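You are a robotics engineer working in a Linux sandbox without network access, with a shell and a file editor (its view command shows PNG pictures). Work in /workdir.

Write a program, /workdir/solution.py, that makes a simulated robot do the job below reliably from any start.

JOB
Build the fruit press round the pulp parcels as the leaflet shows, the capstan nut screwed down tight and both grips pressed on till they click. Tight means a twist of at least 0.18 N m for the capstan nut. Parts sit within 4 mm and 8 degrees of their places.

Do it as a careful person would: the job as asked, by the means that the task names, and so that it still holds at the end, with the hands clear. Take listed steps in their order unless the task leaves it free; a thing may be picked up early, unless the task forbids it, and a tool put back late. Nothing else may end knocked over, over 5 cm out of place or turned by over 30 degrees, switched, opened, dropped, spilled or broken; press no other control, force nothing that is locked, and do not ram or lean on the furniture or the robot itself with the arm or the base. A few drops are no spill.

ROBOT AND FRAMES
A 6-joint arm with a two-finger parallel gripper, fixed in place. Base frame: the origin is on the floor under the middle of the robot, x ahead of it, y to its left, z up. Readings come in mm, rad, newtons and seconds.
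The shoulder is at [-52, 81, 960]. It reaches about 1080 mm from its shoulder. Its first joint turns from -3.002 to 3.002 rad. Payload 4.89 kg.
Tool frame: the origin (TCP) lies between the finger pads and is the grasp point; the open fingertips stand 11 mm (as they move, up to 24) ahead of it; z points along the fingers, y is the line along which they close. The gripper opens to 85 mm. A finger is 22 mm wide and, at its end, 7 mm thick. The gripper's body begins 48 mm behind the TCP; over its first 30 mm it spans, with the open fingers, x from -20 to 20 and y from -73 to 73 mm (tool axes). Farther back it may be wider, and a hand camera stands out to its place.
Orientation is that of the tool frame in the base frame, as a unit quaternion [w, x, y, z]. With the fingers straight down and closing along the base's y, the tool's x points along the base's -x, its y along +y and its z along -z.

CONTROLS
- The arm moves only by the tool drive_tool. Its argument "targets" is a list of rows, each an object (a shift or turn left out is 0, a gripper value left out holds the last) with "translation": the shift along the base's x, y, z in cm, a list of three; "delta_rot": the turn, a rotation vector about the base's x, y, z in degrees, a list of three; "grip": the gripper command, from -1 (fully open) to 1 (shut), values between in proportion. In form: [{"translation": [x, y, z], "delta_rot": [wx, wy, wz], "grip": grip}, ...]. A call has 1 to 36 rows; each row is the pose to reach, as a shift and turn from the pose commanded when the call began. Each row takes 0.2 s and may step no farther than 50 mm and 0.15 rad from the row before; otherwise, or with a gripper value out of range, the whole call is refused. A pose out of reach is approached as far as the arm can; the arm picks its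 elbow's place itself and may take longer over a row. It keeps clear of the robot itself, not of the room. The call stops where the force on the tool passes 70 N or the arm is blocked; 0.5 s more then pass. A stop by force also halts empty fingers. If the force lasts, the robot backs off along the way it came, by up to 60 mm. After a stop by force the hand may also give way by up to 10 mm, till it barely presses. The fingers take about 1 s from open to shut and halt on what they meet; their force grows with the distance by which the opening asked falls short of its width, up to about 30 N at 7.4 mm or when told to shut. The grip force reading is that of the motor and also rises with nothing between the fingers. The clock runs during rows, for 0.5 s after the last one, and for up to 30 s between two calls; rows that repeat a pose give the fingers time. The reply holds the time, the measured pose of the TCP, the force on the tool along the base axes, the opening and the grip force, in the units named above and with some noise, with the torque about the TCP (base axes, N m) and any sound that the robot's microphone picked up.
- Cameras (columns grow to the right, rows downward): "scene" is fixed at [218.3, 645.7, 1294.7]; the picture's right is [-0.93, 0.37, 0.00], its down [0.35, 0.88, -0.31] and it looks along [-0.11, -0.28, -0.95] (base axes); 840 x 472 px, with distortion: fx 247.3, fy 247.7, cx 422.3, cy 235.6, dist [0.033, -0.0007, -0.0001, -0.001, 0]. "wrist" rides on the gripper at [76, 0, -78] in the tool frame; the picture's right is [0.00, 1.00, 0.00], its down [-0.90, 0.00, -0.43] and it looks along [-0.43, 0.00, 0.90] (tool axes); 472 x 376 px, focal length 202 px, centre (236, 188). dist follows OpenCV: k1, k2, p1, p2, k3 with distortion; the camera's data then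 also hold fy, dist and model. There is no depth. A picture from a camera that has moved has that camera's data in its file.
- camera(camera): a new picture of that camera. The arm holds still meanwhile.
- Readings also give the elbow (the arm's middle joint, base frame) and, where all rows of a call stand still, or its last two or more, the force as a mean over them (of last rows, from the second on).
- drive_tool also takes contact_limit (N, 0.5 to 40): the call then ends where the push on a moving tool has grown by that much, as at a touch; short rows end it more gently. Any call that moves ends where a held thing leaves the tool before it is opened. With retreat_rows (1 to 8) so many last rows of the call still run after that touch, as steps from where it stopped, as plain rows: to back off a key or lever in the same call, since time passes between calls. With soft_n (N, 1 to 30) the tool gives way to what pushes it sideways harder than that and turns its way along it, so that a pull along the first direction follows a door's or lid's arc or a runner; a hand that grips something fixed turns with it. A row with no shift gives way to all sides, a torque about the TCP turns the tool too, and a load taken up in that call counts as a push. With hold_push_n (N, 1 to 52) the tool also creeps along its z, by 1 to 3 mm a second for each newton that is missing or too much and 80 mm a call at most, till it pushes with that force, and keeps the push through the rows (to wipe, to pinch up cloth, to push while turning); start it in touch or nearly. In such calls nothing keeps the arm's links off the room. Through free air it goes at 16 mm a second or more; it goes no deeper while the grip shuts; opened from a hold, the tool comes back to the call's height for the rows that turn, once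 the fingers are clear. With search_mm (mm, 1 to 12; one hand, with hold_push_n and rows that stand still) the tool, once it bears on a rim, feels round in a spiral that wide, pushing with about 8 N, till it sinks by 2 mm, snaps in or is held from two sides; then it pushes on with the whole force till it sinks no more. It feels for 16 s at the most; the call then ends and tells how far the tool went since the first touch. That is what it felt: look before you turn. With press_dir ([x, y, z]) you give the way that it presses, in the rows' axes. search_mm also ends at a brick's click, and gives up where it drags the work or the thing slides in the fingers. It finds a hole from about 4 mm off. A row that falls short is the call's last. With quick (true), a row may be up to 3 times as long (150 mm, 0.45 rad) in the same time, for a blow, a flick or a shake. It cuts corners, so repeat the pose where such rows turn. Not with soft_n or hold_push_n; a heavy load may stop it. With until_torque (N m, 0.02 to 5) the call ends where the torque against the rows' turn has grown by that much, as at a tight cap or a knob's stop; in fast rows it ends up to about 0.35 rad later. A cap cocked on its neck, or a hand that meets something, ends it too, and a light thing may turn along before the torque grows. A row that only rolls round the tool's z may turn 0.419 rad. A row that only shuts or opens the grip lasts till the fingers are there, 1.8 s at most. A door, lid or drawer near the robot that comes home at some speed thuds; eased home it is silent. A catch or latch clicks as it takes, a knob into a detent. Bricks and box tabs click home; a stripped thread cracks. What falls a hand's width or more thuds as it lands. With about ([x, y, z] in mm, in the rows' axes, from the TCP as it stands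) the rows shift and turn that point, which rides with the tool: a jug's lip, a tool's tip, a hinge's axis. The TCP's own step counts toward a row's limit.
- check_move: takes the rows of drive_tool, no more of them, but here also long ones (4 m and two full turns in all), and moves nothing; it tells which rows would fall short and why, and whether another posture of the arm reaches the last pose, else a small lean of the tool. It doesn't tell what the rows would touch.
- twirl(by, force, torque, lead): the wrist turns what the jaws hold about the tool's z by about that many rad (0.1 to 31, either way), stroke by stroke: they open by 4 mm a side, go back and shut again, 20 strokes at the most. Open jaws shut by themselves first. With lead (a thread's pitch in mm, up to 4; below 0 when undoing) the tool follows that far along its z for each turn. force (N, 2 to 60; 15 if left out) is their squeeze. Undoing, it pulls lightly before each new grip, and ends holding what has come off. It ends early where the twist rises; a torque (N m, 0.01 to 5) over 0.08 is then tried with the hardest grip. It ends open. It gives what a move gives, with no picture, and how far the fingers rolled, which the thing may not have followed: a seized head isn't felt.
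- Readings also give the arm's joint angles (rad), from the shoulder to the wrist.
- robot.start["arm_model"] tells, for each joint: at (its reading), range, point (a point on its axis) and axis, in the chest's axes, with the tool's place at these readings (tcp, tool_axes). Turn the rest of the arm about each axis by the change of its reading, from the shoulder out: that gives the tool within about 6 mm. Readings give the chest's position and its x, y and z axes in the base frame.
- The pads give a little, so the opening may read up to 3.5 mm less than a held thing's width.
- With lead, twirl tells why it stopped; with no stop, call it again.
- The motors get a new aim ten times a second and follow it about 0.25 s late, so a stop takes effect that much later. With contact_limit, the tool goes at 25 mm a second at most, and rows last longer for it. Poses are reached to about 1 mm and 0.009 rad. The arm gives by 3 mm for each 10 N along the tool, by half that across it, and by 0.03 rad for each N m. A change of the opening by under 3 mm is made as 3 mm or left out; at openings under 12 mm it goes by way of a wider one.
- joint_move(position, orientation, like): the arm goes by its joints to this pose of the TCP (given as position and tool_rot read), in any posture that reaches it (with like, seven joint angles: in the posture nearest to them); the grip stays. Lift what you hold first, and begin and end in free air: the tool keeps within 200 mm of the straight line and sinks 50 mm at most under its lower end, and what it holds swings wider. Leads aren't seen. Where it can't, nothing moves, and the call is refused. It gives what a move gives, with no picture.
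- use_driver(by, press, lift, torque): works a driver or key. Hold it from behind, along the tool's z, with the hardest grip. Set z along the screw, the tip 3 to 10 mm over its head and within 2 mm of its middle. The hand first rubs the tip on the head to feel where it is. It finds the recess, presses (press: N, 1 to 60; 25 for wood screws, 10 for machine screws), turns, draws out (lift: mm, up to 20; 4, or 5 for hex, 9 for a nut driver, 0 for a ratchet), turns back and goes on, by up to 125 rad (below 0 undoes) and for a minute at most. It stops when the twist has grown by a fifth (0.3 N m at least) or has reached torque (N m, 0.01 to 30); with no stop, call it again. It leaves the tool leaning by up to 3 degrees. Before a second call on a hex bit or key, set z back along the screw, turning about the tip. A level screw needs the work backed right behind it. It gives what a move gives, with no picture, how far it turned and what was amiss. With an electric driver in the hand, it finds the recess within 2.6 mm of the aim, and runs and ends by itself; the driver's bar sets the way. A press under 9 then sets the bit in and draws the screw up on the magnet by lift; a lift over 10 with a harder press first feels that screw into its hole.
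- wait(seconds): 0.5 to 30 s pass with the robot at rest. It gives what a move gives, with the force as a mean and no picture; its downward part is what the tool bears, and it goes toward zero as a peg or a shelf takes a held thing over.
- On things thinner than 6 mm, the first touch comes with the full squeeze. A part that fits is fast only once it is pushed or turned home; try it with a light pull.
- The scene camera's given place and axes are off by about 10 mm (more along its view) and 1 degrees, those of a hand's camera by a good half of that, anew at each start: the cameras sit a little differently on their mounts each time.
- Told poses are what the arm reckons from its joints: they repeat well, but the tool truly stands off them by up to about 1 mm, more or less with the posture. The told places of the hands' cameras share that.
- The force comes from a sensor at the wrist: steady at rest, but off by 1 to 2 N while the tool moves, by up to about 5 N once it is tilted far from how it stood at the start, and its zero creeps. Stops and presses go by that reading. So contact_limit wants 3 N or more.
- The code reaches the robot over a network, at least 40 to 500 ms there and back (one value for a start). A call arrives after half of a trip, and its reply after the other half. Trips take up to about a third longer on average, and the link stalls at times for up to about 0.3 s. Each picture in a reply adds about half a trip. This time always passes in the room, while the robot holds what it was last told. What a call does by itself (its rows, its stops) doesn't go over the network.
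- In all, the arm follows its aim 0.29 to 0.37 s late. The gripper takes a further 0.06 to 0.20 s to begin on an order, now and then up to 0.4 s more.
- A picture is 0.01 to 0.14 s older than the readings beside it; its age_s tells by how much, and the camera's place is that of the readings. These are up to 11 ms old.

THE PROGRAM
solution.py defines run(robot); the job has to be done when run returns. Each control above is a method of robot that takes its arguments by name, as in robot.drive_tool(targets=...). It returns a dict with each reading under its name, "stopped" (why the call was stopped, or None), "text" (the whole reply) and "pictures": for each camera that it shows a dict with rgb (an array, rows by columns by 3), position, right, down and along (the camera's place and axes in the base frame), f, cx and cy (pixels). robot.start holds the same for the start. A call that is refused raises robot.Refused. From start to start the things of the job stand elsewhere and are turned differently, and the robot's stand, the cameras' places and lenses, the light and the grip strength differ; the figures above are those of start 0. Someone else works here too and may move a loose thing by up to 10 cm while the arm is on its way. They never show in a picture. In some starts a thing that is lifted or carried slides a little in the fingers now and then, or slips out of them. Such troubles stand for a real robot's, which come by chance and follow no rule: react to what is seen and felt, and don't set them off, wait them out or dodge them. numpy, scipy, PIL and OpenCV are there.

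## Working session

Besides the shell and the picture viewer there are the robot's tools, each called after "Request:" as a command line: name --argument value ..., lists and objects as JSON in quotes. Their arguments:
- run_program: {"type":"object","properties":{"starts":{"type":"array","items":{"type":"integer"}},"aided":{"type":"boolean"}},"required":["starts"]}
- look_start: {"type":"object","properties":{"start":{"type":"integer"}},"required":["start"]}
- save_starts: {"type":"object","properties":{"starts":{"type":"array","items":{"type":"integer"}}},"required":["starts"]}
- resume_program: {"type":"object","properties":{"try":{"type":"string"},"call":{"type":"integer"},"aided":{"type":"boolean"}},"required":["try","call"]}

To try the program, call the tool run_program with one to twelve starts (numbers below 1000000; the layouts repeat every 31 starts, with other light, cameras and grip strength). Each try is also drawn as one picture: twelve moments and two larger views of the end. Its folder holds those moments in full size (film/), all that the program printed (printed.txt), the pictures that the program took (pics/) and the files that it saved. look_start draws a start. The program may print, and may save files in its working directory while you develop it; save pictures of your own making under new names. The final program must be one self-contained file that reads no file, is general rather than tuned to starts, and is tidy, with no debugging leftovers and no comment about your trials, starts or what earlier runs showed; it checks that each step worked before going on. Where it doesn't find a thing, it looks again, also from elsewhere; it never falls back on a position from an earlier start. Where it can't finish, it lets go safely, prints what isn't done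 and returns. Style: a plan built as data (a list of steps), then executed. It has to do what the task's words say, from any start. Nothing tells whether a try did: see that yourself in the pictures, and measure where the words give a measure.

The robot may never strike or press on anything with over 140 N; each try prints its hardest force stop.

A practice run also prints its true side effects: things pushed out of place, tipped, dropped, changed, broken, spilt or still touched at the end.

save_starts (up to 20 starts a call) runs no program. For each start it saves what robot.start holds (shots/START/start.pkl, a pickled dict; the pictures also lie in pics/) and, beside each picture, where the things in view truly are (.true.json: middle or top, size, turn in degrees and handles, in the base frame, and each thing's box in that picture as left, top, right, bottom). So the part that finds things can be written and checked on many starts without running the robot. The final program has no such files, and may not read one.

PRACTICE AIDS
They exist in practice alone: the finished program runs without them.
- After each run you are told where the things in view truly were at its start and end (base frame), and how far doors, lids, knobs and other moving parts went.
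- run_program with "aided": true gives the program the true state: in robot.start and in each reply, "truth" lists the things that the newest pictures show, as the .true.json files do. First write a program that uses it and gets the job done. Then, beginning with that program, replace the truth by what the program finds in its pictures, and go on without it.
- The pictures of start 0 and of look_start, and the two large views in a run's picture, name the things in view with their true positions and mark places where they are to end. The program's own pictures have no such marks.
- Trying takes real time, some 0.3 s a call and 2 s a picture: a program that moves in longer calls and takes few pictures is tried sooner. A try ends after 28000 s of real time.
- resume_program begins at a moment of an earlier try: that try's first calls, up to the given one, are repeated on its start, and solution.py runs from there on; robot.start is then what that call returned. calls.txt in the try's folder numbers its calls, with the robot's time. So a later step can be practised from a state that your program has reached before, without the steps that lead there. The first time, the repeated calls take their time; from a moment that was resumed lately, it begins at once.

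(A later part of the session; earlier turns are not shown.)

```bash
cd /workdir && cat src/e_arm.py src/f_plan.py
```

```text
# ---------------------------------------------------------------- the arm

SHOULDER = np.array([60.0, 0.0, 960.0])
UPPER_ARM, FOREARM, WRIST_SIDE, WRIST_LINK, TOOL_LENGTH = 425.0, 392.0, 134.0, 100.0, 242.0
ROLL_LIMIT, FARTHEST = 2.92, 1150.0
FINGERS_DOWN = turn(y=np.pi)


class Trouble(Exception):
    """A step did not go as it should."""


def wrist_axes(position, pointing):
    """The wrist's centre, the axis of the lifting joints and the wrist's middle link, for a TCP and finger direction."""
    centre = position - TOOL_LENGTH * pointing
    x, y, _ = centre - SHOULDER
    swivel = np.arctan2(y, x) - np.arcsin(min(1.0, WRIST_SIDE / np.hypot(x, y)))
    side = np.array([-np.sin(swivel), np.cos(swivel), 0.0])
    link = np.cross(pointing, side)
    return centre, side, link / norm(link)


class Posture:
    """How the arm stands, elbow up, with the tool at a pose."""

    def __init__(self, tool):
        centre, side, link = wrist_axes(tool[:3, 3], tool[:3, 2])
        wrist = centre - WRIST_LINK * link - WRIST_SIDE * side
        span = norm(wrist - SHOULDER)
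        self.roll = np.arctan2(np.cross(-link, tool[:3, 0]) @ tool[:3, 2], -link @ tool[:3, 0])
        self.slack = UPPER_ARM + FOREARM - span
        self.possible = self.slack > 2.5 and span > 260 and abs(self.roll) < ROLL_LIMIT and abs(tool[:3, 2] @ side) < 0.86
        out = (wrist - SHOULDER) / span
        ahead = (span ** 2 + UPPER_ARM ** 2 - FOREARM ** 2) / (2 * span)
        elbow = SHOULDER + ahead * out + np.sqrt(max(0.0, UPPER_ARM ** 2 - ahead ** 2)) * np.cross(out, side)
        corner = wrist + WRIST_SIDE * side
        self.links = [(elbow, wrist, 50), (wrist - 20 * side, corner, 45), (corner - 20 * link, centre, 45),
                      (elbow, elbow + 160 * side, 65)]


def bearing(point):
    return np.arctan2(point[1] - SHOULDER[1], point[0] - SHOULDER[0])


def distance_out(point):
    return norm(np.asarray(point)[:2] - SHOULDER[:2])


def polar(angle, radius, z):
    return np.array([SHOULDER[0] + radius * np.cos(angle), radius * np.sin(angle), z])


def hand_pose(point, yaw, tilt=0.0):
    """The tool at a point, its camera on the side away from yaw, its fingers tilted towards yaw."""
    return shift(*point) @ turn(z=yaw) @ turn(y=-tilt) @ FINGERS_DOWN


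def raised(pose, by):
    return shift(z=by) @ pose


def within_reach(pose):
    """The pose, drawn in towards the robot as far as it has to be."""
    for _ in range(12):
        lack = 2.7 - Posture(pose).slack
        if lack < 0.1:
            break
        pose = shift(*(SHOULDER - polar(bearing(pose[:3, 3]), lack, SHOULDER[2]))) @ pose
    return pose


def path(start, end, step=45.0):
    """Poses from start to end that swing round the robot and keep the last joint within its range."""
    ends = [np.array([bearing(pose[:3, 3]), distance_out(pose[:3, 3]), pose[2, 3], *pose[:3, 2], Posture(pose).roll])
            for pose in (start, end)]

    def at(share):
        blend = ends[0] + share * (ends[1] - ends[0])
        pose = shift(*polar(*blend[:3]))
        pointing = blend[3:6] / norm(blend[3:6])
        link = wrist_axes(pose[:3, 3], pointing)[2]
        pose[:3, :3] = np.c_[-link, np.cross(link, pointing), pointing]
        return within_reach(pose @ turn(z=blend[6]))

    probes = [at(share) for share in np.linspace(0, 1, 9)]
    rows = 8 * max(max(norm(a[:3, 3] - b[:3, 3]) / step, norm(rotvec(inverse(a) @ b)) / 0.125)
                   for a, b in zip(probes, probes[1:]))
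    count = max(1, int(np.ceil(rows)))
    return [at((i + 1) / count) for i in range(count)]


class Arm:
    """The robot's controls in terms of poses, with the latest readings."""

    def __init__(self, robot):
        self.robot = robot
        self.mount_error = np.eye(4)
        self.read(robot.start)
        self.aim, self.doubt = self.tool, 1.0
        self.mounts = [inverse(self.tool) @ View(robot.start["pictures"]["wrist"], self.tool, self.opening).told]

    def read(self, reply):
        w, x, y, z = reply["tool_rot"]
        self.tool = shift(*reply["position"])
        self.tool[:3, :3] = Rotation.from_quat([x, y, z, w]).as_matrix()
        self.opening, self.force = reply["opening"], np.array(reply["wrist_force"], float)
        self.stopped, self.text = reply["stopped"], reply["text"]
        return reply

    @property
    def mount(self):
        """The camera's told pose in the tool frame, averaged to get rid of the readings' rounding."""
        return self.mounts[0] @ twist(np.mean([[*change[:3, 3], *rotvec(change)] for change in
                                               inverse(self.mounts[0]) @ np.array(self.mounts)], 0))

    def look(self):
        view = View(self.robot.camera(camera="wrist")["pictures"]["wrist"], self.tool, self.opening)
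        if len(self.mounts) < 20:
            self.mounts.append(inverse(self.tool) @ view.told)
        self.tool = view.tool = view.told @ inverse(self.mount)
        view.camera = view.told @ self.mount_error
        return view

    def follow(self, poses, opening=None, **options):
        """Drives through the poses; tells whether it got to the last one."""
        for first in range(0, len(poses), 36):
            batch = poses[first:first + 36]
            rows = [{"translation": ((pose[:3, 3] - self.aim[:3, 3]) / 10).tolist(),
                     "delta_rot": (rotvec(pose @ inverse(self.aim)) / DEG).tolist()} for pose in batch]
            if opening is not None:
                rows[0]["grip"] = float(np.clip(1 - opening / 42.5, -1, 1))
            self.read(self.robot.drive_tool(targets=rows, **options))
            if self.stopped:
                self.forget_aim(batch[0] if norm(rotvec(inverse(batch[0]) @ batch[-1])) < 0.02 else self.tool)
                return False
            self.aim = batch[-1]
        return True

    def forget_aim(self, turned_like=None):
        """After a stop, takes the measured place for the commanded one."""
        self.aim, self.doubt = (self.tool if turned_like is None else turned_like).copy(), 4.0
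        self.aim[:3, 3] = self.tool[:3, 3]

    def move(self, *targets, opening=None, step=45.0):
        """Goes through free air to each target in turn."""
        poses = [self.aim]
        for target in targets:
            poses += path(poses[-1], target, step)
        if not self.follow(poses[1:], opening):
            raise Trouble("the arm was stopped: " + self.stopped)
        gain = max(0.15, self.doubt / (self.doubt + 1))
        offset = inverse(self.aim) @ self.tool
        self.aim, self.doubt = self.aim @ twist(gain * np.r_[offset[:3, 3], rotvec(offset)]), gain

    def feel(self, target, limit, slow_start=0.0, slow_end=6.0):
        """Goes straight to the target, slowest at both ends; tells whether something pushed back on the way."""
        start, length = self.aim, norm(target[:3, 3] - self.aim[:3, 3])
        change, done, poses = rotvec(target @ inverse(start)), 0.0, []
        while done < length or not poses:
            done += 1.5 if done < slow_start or done > length - slow_end - 5 else 5.0
            share = min(1.0, done / max(length, 1e-6))
            poses.append(turn(*share * change) @ start)
            poses[-1][:3, 3] = start[:3, 3] + share * (target[:3, 3] - start[:3, 3])
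        return not self.follow(poses, contact_limit=limit)

    def set_opening(self, opening):
        self.follow([self.aim], opening)

    def rest(self):
        self.read(self.robot.wait(seconds=0.5))

    def aimed_at(self, point, yaw, elevation, distance):
        """The tool pose from which the camera looks at the point, towards yaw and down by the elevation."""
        camera = shift(*point) @ turn(z=yaw) @ turn(y=elevation + np.pi / 2) @ turn(z=np.pi / 2) @ shift(z=-distance)
        return camera @ inverse(self.mount)


# ---------------------------------------------------------------- grasps and free room

def along(*offsets):
    return [(shift(x=x), 0.04 * abs(x)) for x in offsets]


# Where a part can be held: its width there, the lowest and highest level for the pads, and the places with their costs.
HOLDS = {
    "disc": (24.8, 9.0, 36.0, along(0)),
    "parcel": (41.0, 30.0, 58.0, along(0, 12, -12, 24, -24, 27, -27)),
    "half": (8.7, 66.0, 85.0, [(shift(y=-40) @ turn(z=25.1 * k * DEG) @ shift(y=64.5), 1.5 * k * k) for k in range(-2, 3)]),
    "staple": (7.2, 37.5, 50.0, along(0)),
    "board": (16.2, 14.0, 30.0, along(0, 12, -12, 24, -24)),
    "block": (24.0, 9.0, 24.0, along(0, 12, -12, 25, -25, 30, -30)),
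    "plate": (31.8, 7.7, 18.0, along(0)),
    "nut": (29.4, 12.7, 28.0, along(0)),
    "grip": (23.4, 3.0, 18.0, [(inverse(LYING["grip"]) @ shift(y=-8) @ turn(z=np.pi / 2), 0.0)]),
}
TILTS = (0, 14, -14, 28, -28, 38, -38, 46, -46, 55, -55)
PICK_PLAY, RELEASE_PLAY = 15.0, 8.0
LIFTS = (0, 12, 28, 50, 80, 120)


@lru_cache(maxsize=None)
def grasps_of(kind):
    """Pairs of a tool pose in the part's frame and its cost."""
    width, low, top, places = HOLDS[kind]
    tip = hand_solids(width)[0][:, 2].max()
    grasps = []
    for tilt in TILTS:
        pose = hand_pose((0, 0, 0), 0.0, tilt * DEG)
        pad = apply(pose, [(x, 0, tip - z) for x in range(-11, 12, 2) for z in range(0, 39, 2)])
        lift = (low + 5 if kind == "half" and abs(tilt) > 30 else low) - pad[:, 2].min()
        touching = pad[pad[:, 2] + lift <= top, 0]
        pose = shift(-(touching.min() + touching.max()) / 2, 0, lift) @ pose
        sides = (0,) if kind in SYMMETRY and kind not in LYING else (0, np.pi)
        grasps += [(place @ turn(z=side) @ pose, cost + abs(tilt) / 25 + 0.3 * (tilt < 0))
                   for place, cost in places for side in sides]
    return grasps


def alike(kind, pose):
    """The poses in which the part looks just the same."""
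    count = SYMMETRY.get(kind, 1)
    return [pose @ turn(z=2 * np.pi * k / count) for k in range(count)]


class Bulk:
    """Convex solids in the tool frame, packed for quick distance checks."""

    def __init__(self, solids):
        faces = [faces_of(solid) for solid in solids]
        self.starts = np.cumsum([0] + [len(some) for some in faces[:-1]])
        self.faces, self.corners = np.vstack(faces), np.vstack(solids)

    def distances(self, points):
        return np.maximum.reduceat(points @ self.faces[:, :3].T + self.faces[:, 3], self.starts, 1).min(0)


@lru_cache(maxsize=None)
def hand_bulk(opening):
    return Bulk(hand_solids(opening))


def awkwardness(tool):
    """A cost for the arm's posture at this tool pose, infinite where it can't work there."""
    posture = Posture(tool)
    if not posture.possible or abs(posture.roll) > ROLL_LIMIT - 0.15 or tool[2, 2] > 0.01:
        return np.inf
    slack = min(posture.slack, Posture(raised(tool, 45)).slack)
    if slack < 6:
        return np.inf
    out, aside, _ = turn(z=-bearing(tool[:3, 3]))[:3, :3] @ tool[:3, 2]
    return max(0, 30 - slack) / 15 + 3 * max(0, -out) + abs(aside) + abs(posture.roll) / 8


class Room:
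    """The free room above the table, over the area that the parts are spread on."""

    def __init__(self, table, area, things):
        self.table, self.area = table, area
        self.clouds = [apply(thing.pose, thing.shape.skin) for thing in things]
        self.lows, self.highs = (np.array([pick(cloud, 0) for cloud in self.clouds]) for pick in (np.min, np.max))
        self.coarse = np.vstack([cloud[::9] for cloud in self.clouds])

    def gaps(self, tool, bulk):
        """How far each of the bulk's solids stays from the things."""
        corners = apply(tool, bulk.corners)
        low, high = corners.min(0) - 16, corners.max(0) + 16
        near = [self.clouds[i] for i in np.flatnonzero(((self.highs > low) & (self.lows < high)).all(1))]
        points = np.vstack(near + [high])
        points = apply(inverse(tool), points[((points >= low) & (points <= high)).all(1)])
        within = ((points > bulk.corners.min(0) - 16) & (points < bulk.corners.max(0) + 16)).all(1)
        return bulk.distances(np.vstack([points[within], (0, 0, 1000)]))

    def arm_is_clear(self, tool):
        posture = Posture(tool)
        for start, end, radius in posture.links:
            share = np.clip((self.coarse - start) @ (end - start) / ((end - start) @ (end - start)), 0, 1)
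            if (min(norm(self.coarse - start - share[:, None] * (end - start)).min(),
                    start[2] - self.table, end[2] - self.table) < radius + 14
                    or depth_outside([self.area], start[None, :2])[0] > 215):
                return False
        return True

    def crowding(self, tool, opening, least=2.0):
        """A cost for how near the hand comes to things at this pose and above it, infinite where it is too near."""
        bulk = hand_bulk(round(opening))
        corners = apply(tool, bulk.corners)
        heights = corners[:, 2] - self.table
        if heights.min() < least or heights[bulk.corners[:, 2] < -45].min() < 8 or not self.arm_is_clear(tool):
            return np.inf
        gaps = np.inf
        for lift in LIFTS:
            gaps = np.minimum(gaps, self.gaps(raised(tool, lift), bulk))
            if gaps[:2].min() < least or gaps[2:].min() < 2 * least:
                return np.inf
        return (np.maximum(0, 12 - gaps) ** 2).sum() / 36

    def easiest(self, poses, grasp, opening, bound=np.inf):
        """The cost and the part's pose among these at which the grasp is the easiest."""
        ranked = [(awkwardness(pose @ grasp), pose) for pose in poses if abs((pose @ grasp)[2, 1]) < 0.12]
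        best = (bound, None)
        for cost, pose in sorted(ranked, key=lambda entry: entry[0]):
            if cost < best[0]:
                cost += self.crowding(pose @ grasp, opening)
                best = (cost, pose) if cost < best[0] else best
        return best if best[1] is not None else (np.inf, None)

    def route(self, start, goal, bulk):
        """Poses on the lowest clear way from start to goal: up, across and down."""
        for level in (105, 145, 185, 230, 290):
            ends = [within_reach(raised(pose, max(0, self.table + level - apply(pose, bulk.corners)[:, 2].min())))
                    for pose in (start, goal)]
            if all(self.gaps(pose, bulk).min() > 14 for pose in [ends[0]] + path(*ends, 25)):
                break
        return ends + [goal]

    def free_spots(self, kind, footprint, shunned=np.zeros((0, 2))):
        """Poses for a part on the free table top within the footprint, the roomiest first."""
        tree = cKDTree(np.vstack([self.coarse[:, :2], shunned]))
        spots = np.array([polar(angle, radius, 0)[:2] for radius in range(500, 860, 15)
                          for angle in np.arange(-np.pi, np.pi, 15 / radius)])
        spots = spots[depth_outside([footprint], spots) < 0]
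        taken, poses = [], []
        for spot in spots[np.argsort(-np.minimum(tree.query(spots)[0], 35 - depth_outside([footprint], spots)))]:
            if len(taken) < 14 and all(norm(spot - other) > 40 for other in taken):
                taken.append(spot)
                for yaw in np.arange(0, 360, 20) * DEG:
                    pose = shift(*spot, self.table) @ turn(z=yaw) @ LYING.get(kind, np.eye(4))
                    outline = apply(pose, SHAPES[kind].points)[:, :2]
                    room = tree.query(outline)[0].min()
                    if room > 14 and depth_outside([footprint], outline).max() < 0:
                        poses.append((room, pose))
        return [pose for _, pose in sorted(poses, key=lambda entry: -entry[0])]


Transfer = namedtuple("Transfer", "cost thing grasp source target opening", defaults=(np.inf,) + (None,) * 5)


def sources_for(thing, grasp, skew):
    """The part's poses to grasp it by; with a skew, the closing fingers first turn it by that much."""
    pivots = [(shift(*apply(pose @ grasp, (0, 0, 14))), pose) for pose in alike(thing.kind, thing.pose)]
    return [pivot @ turn(z=angle) @ inverse(pivot) @ pose for pivot, pose in pivots for angle in {skew, -skew}]


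def best_transfer(room, thing, targets, grasps, skew=0.0):
    """The easiest way to move a part to one of the target poses with a single grasp."""
    width, best = HOLDS[thing.kind][0], Transfer()
    opening = min(85.0, width + PICK_PLAY + 75 * np.tan(skew))
    for grasp, cost in sorted(grasps, key=lambda entry: entry[1]):
        taking, source = room.easiest(sources_for(thing, grasp, skew), grasp, opening, best.cost - cost)
        if source is not None:
            leaving, target = room.easiest(targets or [source], grasp, width + RELEASE_PLAY, best.cost - cost - taking)
            if target is not None:
                best = Transfer(cost + taking + leaving, thing, grasp, source, target, opening)
    return best


def best_detour(room, thing, spots, targets=(), grasps=()):
    """The easiest way to move a part to one of the spots, from where it can go on to one of the targets, if any."""
    kind, width, ways = thing.kind, HOLDS[thing.kind][0], []
    onward = [entry for entry in grasps if room.easiest(targets, entry[0], width + RELEASE_PLAY)[1] is not None]
    for skew in np.array([0, 12, 24, 34, 42] if onward or not targets else []) * DEG:
        first = [entry for entry in grasps_of(kind) if best_transfer(room, thing, None, [entry], skew).thing]
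        for spot in spots if first else ():
            there = best_transfer(room, thing, alike(kind, spot), first, skew)
            rest = best_transfer(room, Thing(kind, spot), targets, onward).cost if there.thing and targets else 0
            if there.cost + rest < np.inf:
                ways.append(there._replace(cost=there.cost + rest + 20 * skew))
            if len(ways) == 6:
                break
        if ways:
            break
    return cheapest(ways)


def cheapest(ways):
    return min(ways, key=lambda way: way.cost, default=Transfer())
```

```bash
cd /workdir && cat src/g_scene.py src/h_job.py src/z_debug.py
```

```text
# ---------------------------------------------------------------- what the robot knows of the table

LOOSE_KINDS = ["disc", "rack", "plate", "nut"] + 2 * ["parcel", "half", "board", "block", "grip"]
TABLE_GUESS = 740.0
PADS = shift(z=14.0)


class Scene:
    """The press, the loose parts and the obstacles, kept up to date from the wrist camera."""

    def __init__(self, arm):
        self.arm, self.finder = arm, None
        self.press, self.loose, self.obstacles = [], [], []
        self.held, self.hold = None, None
        self.area = self.footprint = None

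    @property
    def axis(self):
        """The pan's pose, which is the frame of the whole press."""
        return self.press[0].pose

    def things(self, without=None):
        return [thing for thing in self.press + self.loose + self.obstacles if thing not in (without, self.held)]

    def room(self, without=None):
        return Room(self.finder.table, self.area, self.things(without))

    def bulk(self, opening):
        if self.held is None:
            return hand_bulk(round(opening))
        return Bulk(hand_solids(opening) + [apply(self.hold, self.held.shape.corners)])

    def go(self, goal, opening=None):
        """Travels clear of everything to the goal."""
        way = self.room().route(self.arm.aim, goal, self.bulk(max(self.arm.opening, opening or 0)))
        if opening is not None and opening > self.arm.opening + 3:
            self.arm.move(way.pop(0))
        self.arm.move(*way, opening=opening, step=45.0 if self.held is None else 32.0)

    def overlook(self, point, aside=0.0, near=250.0):
        """Takes a picture of the point from above."""
        room, bulk = self.room(), self.bulk(85.0)
        for distance, elevation, yaw in itertools.product((near, near + 70, near + 150), (68, 55, 45), (0, 30, -30, 70, -70)):
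            pose = self.arm.aimed_at(point, bearing(point) + aside + yaw * DEG, elevation * DEG, distance)
            if Posture(pose).possible and room.gaps(pose, bulk).min() > 15 and room.arm_is_clear(pose):
                self.go(pose, None if self.held else 85.0)
                return self.arm.look()
        return self.overlook(point + (SHOULDER - point) * (0.06, 0.06, 0), aside, near)

    # The press

    def spot_pan(self):
        """Looks round until the pan shows; gives its rough pose."""
        ahead = bearing(self.arm.tool[:3, 3])
        for aside in np.array([0, -35, 35, -70, 70]) * DEG:
            self.arm.move(hand_pose(polar(ahead + aside, 520, 1150), ahead + aside, 10 * DEG), opening=85.0)
            view = self.arm.look()
            self.finder = Finder(TABLE_GUESS, table_tint(view))
            for spot in self.finder.likely_spots([view], "pan", polar(ahead + aside, 700, 0), 600, 2):
                if abs(wrap(bearing(spot) - ahead - aside)) < 40 * DEG:
                    self.arm.move(within_reach(self.arm.aimed_at(spot, bearing(spot), 72 * DEG, 370)))
                    view = self.arm.look()
                    self.finder = Finder(TABLE_GUESS, table_tint(view))
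                    for pan in self.finder.find([view], "pan", spot, 150, 1):
                        return pan.pose
        raise Trouble("the pan was not found")

    def measure_pan(self, rough):
        """Looks at the pan from all round, which also tells how the camera sits; gives the pictures."""
        centre, views = rough[:3, 3] + 86 * UP, []
        for yaw, elevation, distance in ((0, 45, 290), (-80, 62, 260), (-160, 75, 260), (0, 88, 260), (140, 72, 260), (70, 58, 260)):
            self.arm.move(within_reach(self.arm.aimed_at(centre, bearing(centre) + yaw * DEG, elevation * DEG, distance)))
            views.append(self.arm.look())

        def calibrate(kind, pose, error, reaches):
            def scene(x):
                return [(view, view.told @ error @ twist(x[:6]), SHAPES[kind], nudged(pose, *x[6:]), ()) for view in views]
            x, agreement, _ = fit_edges(scene, (6, 6, 6, 0.01, 0.01, 0.01, 10, 10, 4, 0.05), reaches)
            return nudged(pose, *x[6:]), error @ twist(x[:6]), agreement

        pose, error, _ = calibrate("bowl", rough, np.eye(4), (18, 15, 12, 10, 8, 6, 4, 3, 2))
        self.finder = Finder(pose[2, 3], np.median([table_tint(view) for view in views], 0))
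        spout = apply(pose, [prism(arc(radius, -90, 267, 120), 57) for radius in (106, 112, 118)])
        redness = self.finder.at_points(views, "pan", spout).mean(0)
        pose = pose @ turn(z=3 * DEG * sum(np.roll(redness, k) for k in range(-2, 3)).argmax())
        pose, self.arm.mount_error, agreement = calibrate("pan", pose, error, (6, 4, 3, 2, 1.5, 1.5))
        if agreement < 0.5:
            raise Trouble("the pan could not be measured")
        self.finder.table, self.press = pose[2, 3], [Thing("pan", pose)]
        return views

    def refit_press(self, view, extra=None):
        """Corrects the press's pose from a picture, and that of one part on it; tells how well they fit."""
        old, fixed = self.axis, [thing for thing in self.press if thing is not extra]
        load = [(self.held.shape, view.tool @ self.hold)] if self.held else []

        def scene(x):
            change = nudged(old, *x[:4]) @ inverse(old)
            placed = [(thing.shape, change @ (nudged(thing.pose, *x[4:]) if thing is extra else thing.pose))
                      for thing in fixed + [extra] * (extra is not None)]
            return [(view, view.camera, *entry, [other for other in placed if other is not entry] + load) for entry in placed]

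        spread = (1.5, 1.5, 0.4, 0.015) + (2.0, 2.0, 0.5, 0.04) * (extra is not None)
        x, agreement, _ = fit_edges(scene, spread, (4, 2.5, 1.5))
        if agreement > 0.3:
            for thing, entry in zip(fixed + [extra], scene(x)):
                thing.pose = entry[3]
        return agreement

    # The loose parts

    def survey_views(self, rings):
        ahead, views = bearing(self.axis[:3, 3]), []
        for radius, tilt, angles in rings:
            for angle in ahead + np.array(angles) * DEG:
                pose = within_reach(hand_pose(polar(angle, radius, self.finder.table + 295), angle, tilt * DEG))
                self.go(pose, 85.0)
                views.append(self.arm.look())
        return views

    def take_stock(self, pan_views):
        """Finds the leaflet and all loose parts."""
        self.area = faces_of(arc(1200))
        views = self.survey_views(((640, -8, (38, 19, 0, -19, -38)), (860, -2, (-38, -19, 0, 19, 38))))
        self.finder.find_top(views, self.axis[:3, 3])
        leaflet = self.finder.find_leaflet(views + pan_views, self.axis)
        self.obstacles = [leaflet] if leaflet else []
        found = self.pick_out(views, LOOSE_KINDS)
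        if sum(thing.score > 0.8 for thing in found) < len(LOOSE_KINDS):
            views += self.survey_views(((750, 0, (48, 28, 9, -9, -28, -45)), (540, -14, (-35, 0, 35))))
            found = self.pick_out(views, LOOSE_KINDS)
        self.loose = [thing for thing in found if thing.kind != "rack"]
        for rack in [thing for thing in found if thing.kind == "rack"]:
            self.obstacles.append(Thing("holder", rack.pose))
            self.loose += [Thing("staple", rack.pose @ seat) for seat in RACK_SEATS]
        outlines = [apply(thing.pose, thing.shape.corners) for thing in found] + [apply(self.axis, ring(85, 0))]
        self.footprint = faces_of(np.vstack(outlines)[:, :2])
        self.area = faces_of(np.array([thing.middle for thing in found + self.press] + [SHOULDER])[:, :2])

    def pick_out(self, views, wanted, centre=None, span=700, without=None):
        centre = self.axis[:3, 3] if centre is None else centre
        candidates = [thing for kind in sorted(set(wanted)) for thing in self.finder.find(views, kind, centre, span)]
        return choose(candidates, wanted, self.things(without))

    def recheck(self, view, thing):
        """Fits a loose part to a new picture; tells whether it is still about there."""
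        others = screens(other for other in self.things(thing) if gap(other.pose, thing.pose) < 260)
        starts = [thing.pose @ change for change in [np.eye(4)] + LOOKALIKES.get(thing.kind, [])]
        pose, agreement, _ = max((refine([view], thing.kind, start, (5, 5, 0.5, 0.1), (8, 5, 3, 2, 1.5), others) for start in starts),
                                 key=lambda fit: fit[1])
        if agreement > 0.45:
            thing.pose = pose
        return agreement > 0.45

    def watch_neighbours(self, view, thing):
        """Follows up the parts round this one that are plainly no longer where they were."""
        for other in self.loose:
            if other is not thing and other.kind != "staple" and gap(other.pose, thing.pose) < 230:
                if self.finder.best_views([view], other.kind, other.middle) and self.finder.contrast(view, other.kind, other.pose) < 0.2:
                    for seen in self.pick_out([view], [other.kind], other.middle, 130, other):
                        other.pose = seen.pose if seen.score > 0.85 else other.pose

    def seek(self, kind, lost=None):
        """Looks for a part round the place where it was lost, then all over the table."""
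        if lost in self.loose:
            self.loose.remove(lost)
        for attempt in range(4) if lost else range(2, 4):
            if attempt < 2:
                point = np.array([*lost.middle[:2], self.finder.table])
                found = self.pick_out([self.overlook(point, 50 * DEG * attempt, 300)], [kind], point, 200)
            else:
                rings = ((640, -8, (38, 13, -13, -38)), (860, -2, (-38, -13, 13, 38))), ((750, 0, (48, 24, 0, -24, -45)),)
                found = self.pick_out(self.survey_views(rings[attempt - 2]), [kind])
            if found and found[0].score > 0.75:
                self.loose.append(found[0])
                return
        raise Trouble(f"a {kind} was not found")

    # The part in the hand

    def refit_held(self, view):
        """Measures how the part sits in the fingers; tells whether it is there."""
        shape, round_grip = self.held.shape, self.held.kind == "grip"
        spread = (3, 0.6, 3, 0.08 if round_grip else 0.02, 0.1, 0.08 if round_grip else 0.02)

        def fit(hold, reaches):
            def moved(x):
                return PADS @ twist(x) @ inverse(PADS) @ hold
            x, agreement, _ = fit_edges(lambda x: [(view, view.camera, shape, view.tool @ moved(x), ())], spread, reaches)
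            return agreement, moved(x)

        agreement, hold = fit(self.hold, (7, 5, 3, 2, 1.5))
        if agreement < 0.55:
            sagged = [inverse(view.tool) @ shift(z=-drop) @ view.tool @ PADS @ turn(y=pitch * DEG) @ inverse(PADS) @ self.hold
                      for drop in (0, 7) for pitch in (0, 9, -9, 20, -20, 33, -33)]
            agreement, hold = max([(agreement, hold)] + [fit(start, (14, 10, 7, 5, 3, 2, 1.5)) for start in sagged],
                                  key=lambda entry: entry[0])
        if agreement > 0.33:
            self.hold = hold
        return agreement > 0.33


# ---------------------------------------------------------------- the job

def both_sides(pose):
    return [pose, turn(z=np.pi) @ pose]


# A part's places in the frame of the part that carries it, and the stations on its way down as (outward, upward) offsets.
Seat = namedtuple("Seat", "carrier places stations")
SEATS = {
    "disc": Seat("pan", [shift(z=FLOOR)], [(0, 163), (0, 0)]),
    "parcel": Seat("pan", both_sides(shift(0, 35.3, FLOOR + 3.5)), [(5, 66), (2, 7), (0, 0)]),
    "half": Seat("pan", both_sides(shift(0, 40, FLOOR)), [(3, 93), (1.5, 14), (1.0, 0)]),
    "staple": Seat("pan", both_sides(shift(EYE_X, 0, FLOOR + EYE_TOP - PRONG) @ turn(z=np.pi / 2)), [(0, 36), (0, 0)]),
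    "board": Seat("pan", both_sides(shift(0, 29.5, 117.5)), [(9, 32), (0, 29), (0, 0)]),
    "block": Seat("pan", both_sides(shift(24, 0, 146.7) @ turn(z=np.pi / 2)), [(1, 30), (0, 0)]),
    "plate": Seat("pan", [shift(z=170.6)], [(0, 49), (0, 0)]),
    "nut": Seat("pan", [shift(z=188.5)], [(0, 31), (0, 0)]),
    "grip": Seat("nut", both_sides(shift(PIN_X, 0, ARM_TOP)), [(0, 22), (0, 0)]),
}
TOUCH = 6.0
NUDGES = [(0, 0), (0, 0)] + [tuple(point) for radius in (1.3, 2.6) for point in arc(radius, 0, 300, 6)]


class Job:
    """The steps of building the press."""

    def __init__(self, robot):
        self.arm = Arm(robot)
        self.scene = Scene(self.arm)

    def look_round(self):
        self.scene.take_stock(self.scene.measure_pan(self.scene.spot_pan()))

    def free_places(self, kind):
        carrier = next(thing for thing in self.scene.press if thing.kind == SEATS[kind].carrier)
        places = [carrier.pose @ place for place in SEATS[kind].places]
        return [place for place in places
                if not any(thing.kind == kind and gap(thing.pose, place) < 15 for thing in self.scene.press)]

    def choose_move(self, kind):
        """The next move towards fitting a part of this kind, and whether it ends on the press."""
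        scene = self.scene
        if not any(thing.kind == kind for thing in scene.loose):
            scene.seek(kind)
        rooms = [(thing, scene.room(thing)) for thing in scene.loose if thing.kind == kind]
        targets = [pose for place in self.free_places(kind) for pose in alike(kind, place)]
        grasps = [entry for entry in grasps_of(kind) if kind != "nut" or entry[0][2, 2] < -0.999]
        move = cheapest(best_transfer(room, thing, targets, grasps) for thing, room in rooms)
        if move.thing:
            return move, True
        move = cheapest(best_detour(room, thing, room.free_spots(kind, scene.footprint), targets, grasps) for thing, room in rooms)
        wanted = rooms[0][0]
        in_front = polar(bearing(wanted.middle), distance_out(wanted.middle) - 70, 0)[:2]
        shunned = np.vstack([in_front + arc(radius) for radius in (30, 60, 90, 120, 150)])
        for other in sorted(scene.loose, key=lambda other: norm(other.middle[:2] - in_front))[:4]:
            if not move.thing and other is not wanted and other.kind != "staple":
                room = scene.room(other)
                move = best_detour(room, other, room.free_spots(other.kind, scene.footprint, shunned))
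        if not move.thing:
            raise Trouble(f"there is no way to take hold of the {kind}")
        return move, False

    def take(self, move):
        """Picks a part up; tells whether it is in the hand."""
        arm, scene, thing = self.arm, self.scene, move.thing
        planned, approach = thing.pose, inverse(thing.pose) @ move.source @ move.grasp
        tool = planned @ approach
        top = max(apply(planned, thing.shape.corners)[:, 2])
        hover = top + 22 - apply(tool, hand_solids(move.opening)[0])[:, 2].min()
        wide = scene.room(thing).gaps(raised(tool, hover), hand_bulk(85)).min() > 10
        scene.go(within_reach(raised(tool, hover)), 85.0 if wide else move.opening)
        view = arm.look()
        if not scene.recheck(view, thing):
            scene.seek(thing.kind, thing)
            return False
        scene.watch_neighbours(view, thing)
        tool = thing.pose @ approach
        if gap(thing.pose, planned) > 7 or abs(wrap(heading(thing.pose) - heading(planned))) > 0.15 \
                or scene.room(thing).crowding(tool, move.opening, 1.2) == np.inf:
            return False
        arm.move(within_reach(raised(tool, hover - 8)), opening=move.opening)
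        if arm.feel(tool, TOUCH, slow_end=0):
            arm.move(within_reach(raised(arm.aim, hover)))
            return False
        arm.set_opening(0.0)
        if not -4.5 < arm.opening - HOLDS[thing.kind][0] < 5.5:
            arm.set_opening(move.opening)
            arm.move(within_reach(raised(arm.aim, hover)))
            return False
        scene.held, scene.hold = thing, inverse(move.grasp)
        arm.move(within_reach(raised(arm.aim, 25)), step=6.0)
        return self.still_held()

    def still_held(self):
        """Looks at the part in the hand and keeps the picture; if the part is gone, it is sought."""
        scene = self.scene
        self.view = self.arm.look()
        if self.arm.opening > HOLDS[scene.held.kind][0] - 5 and scene.refit_held(self.view):
            return True
        lost, scene.held = scene.held, None
        lost.pose = self.arm.tool @ scene.hold
        scene.seek(lost.kind, lost)
        return False

    def let_go(self):
        """Opens the fingers a little and rises clear of the part."""
        arm, scene = self.arm, self.scene
        thing, scene.held = scene.held, None
        thing.pose = arm.tool @ scene.hold
        arm.set_opening(HOLDS[thing.kind][0] + RELEASE_PLAY)
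        top = max(apply(thing.pose, thing.shape.corners)[:, 2])
        arm.move(within_reach(raised(arm.aim, top + 25 - apply(arm.aim, hand_solids(arm.opening)[0])[:, 2].min())), step=10.0)
        return thing

    def put_down(self, spot):
        arm, scene = self.arm, self.scene
        scene.go(raised(spot, 25) @ inverse(scene.hold))
        if self.still_held():
            arm.move(raised(spot, 14) @ inverse(scene.hold))
            arm.feel(raised(spot, -3) @ inverse(scene.hold), TOUCH, slow_end=10)
            self.let_go().pose = spot

    def lower_into(self, place):
        """Brings the part in the hand down into its place on the press; gives the height that it stopped at."""
        arm, scene = self.arm, self.scene
        stations, local = SEATS[scene.held.kind].stations, inverse(scene.axis) @ place

        def tool_at(outward, upward, nudge=(0, 0)):
            spot = scene.axis @ local
            out = (spot - scene.axis)[:2, 3] / max(1.0, gap(spot, scene.axis))
            return shift(*outward * out + nudge, upward) @ spot @ inverse(scene.hold)

        scene.go(tool_at(stations[0][0], stations[0][1] + 8))
        for nudge in NUDGES:
            if not self.still_held():
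                return None
            scene.refit_press(self.view)
            arm.move(tool_at(*stations[0], nudge))
            blocked = any(arm.feel(tool_at(*station, nudge), TOUCH, slow_end=0) for station in stations[1:-1])
            if not blocked:
                arm.feel(tool_at(stations[-1][0], -3, nudge), TOUCH, slow_start=12 if len(stations) == 2 else 6, slow_end=8)
            height = (arm.tool @ scene.hold - scene.axis @ local)[2, 3]
            if height < ARRIVED.get(scene.held.kind, 2.0):
                return height
            arm.move(raised(arm.aim, stations[0][1] + 3 - height), step=10.0)
        raise Trouble(f"the {scene.held.kind} does not go into its place")

    def fit(self, kind):
        """Fetches a part and puts it in its place on the press."""
        scene = self.scene
        for _ in range(14):
            move, final = self.choose_move(kind)
            if not self.take(move):
                continue
            if not final:
                self.put_down(move.target)
            elif self.lower_into(move.target) is not None:
                thing = self.let_go()
                scene.loose.remove(thing)
                scene.press.append(thing)
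                thing.pose = shift(*thing.pose[:2, 3], move.target[2, 3]) @ turn(z=heading(thing.pose))
                scene.refit_press(scene.overlook(thing.middle, near=230), thing)
                return
        raise Trouble(f"the {kind} could not be fitted")


ARRIVED = {"nut": 26.0, "grip": 11.0}

PLAN = [
    ("find the pan and the parts", Job.look_round),
    ("drain disc over the spindle", Job.fit, "disc"),
    ("first pulp parcel", Job.fit, "parcel"),
    ("second pulp parcel", Job.fit, "parcel"),
    ("first basket half", Job.fit, "half"),
    ("second basket half", Job.fit, "half"),
    ("first locking staple", Job.fit, "staple"),
    ("second locking staple", Job.fit, "staple"),
    ("first pressing board", Job.fit, "board"),
    ("second pressing board", Job.fit, "board"),
    ("first pressing block", Job.fit, "block"),
    ("second pressing block", Job.fit, "block"),
    ("pressure plate", Job.fit, "plate"),
]


def run(robot):
    job = Job(robot)
    for number, (_, action, *arguments) in enumerate(PLAN):
        try:
            action(job, *arguments)
        except (Trouble, robot.Refused) as trouble:
            print("Stopped:", trouble)
            print("Not done:", "; ".join(step[0] for step in PLAN[number:]))
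            return
    print("The press is built.")


# ---- practice only
import os, pickle, sys, time
np.set_printoptions(suppress=True, linewidth=200, precision=1)
_D = dict(n=0, calls=0, robot=None, log=None, clock=0, truth=None, step=0, job=None)
def _log(*a):
    if _D['log'] is None: _D['log'] = open('log.txt', 'w')
    print('[%d %.0fs]' % (_D['calls'], _D['clock']), *a, file=_D['log'], flush=True)
class _R:
    def __init__(s, r): s.r = r; s.start = r.start; s.Refused = r.Refused
    def __getattr__(s, name):
        def call(**k):
            o = getattr(s.r, name)(**k); _D['calls'] += 1; _D['clock'] = o.get('clock', _D['clock'])
            if o.get('truth'): _D['truth'] = o['truth']
            known = ('clock', 'position', 'tool_rot', 'wrist_force', 'ft_torque', 'opening', 'grasp_force', 'joint', 'elbow', 'chest', 'truth', 'taken')
            extra = [l for l in o['text'].split('\n') if not l.startswith(known)]
            if name != 'camera' and (extra or o['stopped'] or name != 'drive_tool' or len(k) > 1 or len(k['targets']) == 1):
                _log(' ', name, {a: b for a, b in k.items() if a != 'targets'}, 'z', o.get('position', [0] * 3)[2], 'F', o.get('wrist_force'), 'T', o.get('ft_torque'), 'op', o.get('opening'), o.get('grasp_force'), '|'.join(extra)[:260].replace("the commanded pose now lies on the row's line as far as the tool got", ''))
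            return o
        return call
def _draw(entries, tag):
    ims = []
    for v in list({id(e[0]): e[0] for e in entries}.values())[:1]:
        im = cv2.resize(v.rgb[..., ::-1], None, fx=2, fy=2, interpolation=cv2.INTER_CUBIC)
        for w, cam, S, T, others in entries:
            if w is v:
                for q in v.project(apply(T, S.points[v.visible(S, T, others)])) * 2 + .5: im[int(q[1]):int(q[1]) + 2, int(q[0]):int(q[0]) + 2] = (0, 255, 0)
        ims.append(im)
    os.makedirs('dbg', exist_ok=True); cv2.imwrite('dbg/%03d_%s.jpg' % (_D['calls'], tag), ims[0], [1, 92])
_fit = fit_edges
def fit_edges(scene, spread, reaches):
    x, a, n = _fit(scene, spread, reaches); _D['last'] = (scene, x, a, n); return x, a, n
def _six(T): return '%s %s' % (T[:3, 3].round(1), (rotvec(T) / DEG).round(1))
def _wrap(cls, name, after):
    f = getattr(cls, name)
    def g(*a, **k):
        pre = after(None, None, *a, **k); r = f(*a, **k); after(r, [pre], *a, **k); return r
    setattr(cls, name, g)
def _held(r, pre, s, view):
    if pre is None: return s.hold
    _log('held', s.held.kind, r, _six(inverse(PADS) @ s.hold @ inverse(pre[0]) @ PADS), 'ag %.2f n %d' % _D['last'][2:], 'op', s.arm.opening, 'Fz', s.arm.force[2]); _draw([(view, view.camera, s.held.shape, view.tool @ s.hold, ())], 'held')
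def _press(r, pre, s, view, extra=None):
    if pre is None: return s.axis
    sc, x, a, n = _D['last']; _log('press', (x * np.tile([1, 1, 1, 57.3], len(x) // 4)).round(1), 'ag %.2f n %d' % (a, n), extra and (extra.kind, _six(inverse(s.axis) @ extra.pose))); _draw(sc(x), 'press')
def _re(r, pre, s, view, thing):
    if pre is None: return thing.pose
    _log('recheck', thing.kind, r, _six(inverse(pre[0]) @ thing.pose), 'ag %.2f' % refine([view], thing.kind, thing.pose, (1, 1, .1, .01), (1.5,))[1], 'at', thing.middle.round()); _draw([(view, view.camera, thing.shape, thing.pose, ())], 'recheck')
def _mv(r, pre, s, kind):
    if pre is None: return time.process_time()
    m = r[0]; T = m.source @ m.grasp
    _log('move', m.thing.kind, r[1], 'cost %.1f tilt %.0f cam %s op %.0f at' % (m.cost, np.arccos(-T[2, 2]) / DEG, 'low' if T[2, 0] < 1e-6 else 'high', m.opening), m.thing.middle.round(), 'r %.0f cpu %.1f' % (distance_out(m.thing.middle), time.process_time() - pre[0]))
def _stock(r, pre, s, *a):
    if pre is None: return time.process_time()
    _log('pan', _six(s.axis), 'mount', _six(s.arm.mount_error), 'stock', *['%s %.2f' % (t.kind, t.score) for t in s.loose + s.obstacles], 'cpu %.0f' % (time.process_time() - pre[0]))
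def _say(name):
    def f(r, pre, s, *a, **k):
        if pre is not None: _log(name, *[x for x in a if isinstance(x, (str, float, int))], '->', r if isinstance(r, (bool, float, int, type(None), np.bool_)) else '')
    return f
_wrap(Scene, 'refit_held', _held); _wrap(Scene, 'refit_press', _press); _wrap(Scene, 'recheck', _re); _wrap(Job, 'choose_move', _mv); _wrap(Scene, 'take_stock', _stock)
for _c, _n in ((Scene, 'seek'), (Job, 'take'), (Job, 'lower_into'), (Job, 'put_down')): _wrap(_c, _n, _say(_n))
_look = Arm.look; _VM = {}
def _look2(s):
    v = _look(s); sc = _D['job'].scene if _D['job'] else None
    _VM[_D['calls']] = dict(tool=v.tool, opening=v.opening, hold=sc and sc.hold, held=sc and sc.held and sc.held.kind, things=sc and {k: [(t.kind, t.pose) for t in getattr(sc, k)] for k in ('press', 'loose', 'obstacles')})
    pickle.dump(_VM, open('views.pkl', 'wb')); return v
Arm.look = _look2
def _state(job):
    s = job.scene; f = lambda L: [(t.kind, t.pose) for t in L]
    return dict(press=f(s.press), loose=f(s.loose), obstacles=f(s.obstacles), area=s.area, footprint=s.footprint, table=s.finder.table, tint=s.finder.tint, top=s.finder.top, mounts=job.arm.mounts, err=job.arm.mount_error, aim=job.arm.aim)
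def _restore(job, d):
    s = job.scene; s.area, s.footprint, s.finder = d['area'], d['footprint'], Finder(d['table'], d['tint'])
    s.finder.top = d['top']
    for k in ('press', 'loose', 'obstacles'): setattr(s, k, [Thing(*t) for t in d[k]])
    job.arm.mounts, job.arm.mount_error, job.arm.aim, job.arm.doubt = d['mounts'], d['err'], d['aim'], .2
_run = run
def run(robot):
    global PLAN
    R = _R(robot); t0 = time.time(); first = 0
    def stepper(i, name, action):
        def f(job, *a):
            _D['job'] = job
            if RESUME and i == RESUME['step']: _restore(job, RESUME)
            _log('=====', i, name, 'real %.0f cpu %.0f' % (time.time() - t0, time.process_time())); action(job, *a)
            R.wait(seconds=0.5); os.makedirs('state', exist_ok=True); pickle.dump(dict(_state(job), step=i + 1, call=_D['calls']), open('state/%02d.pkl' % (i + 1), 'wb'))
        return f
    PLAN = [(n, stepper(i, n, f), *a) for i, (n, f, *a) in enumerate(PLAN)][RESUME['step'] if RESUME else 0:STOP]
    if RESUME:
        _D['calls'] = RESUME['call']; R.start = dict(robot.start, pictures=robot.camera(camera='wrist')['pictures']); _D['calls'] += 1
    _run(R); _log('end real %.0f cpu %.0f' % (time.time() - t0, time.process_time()))
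```

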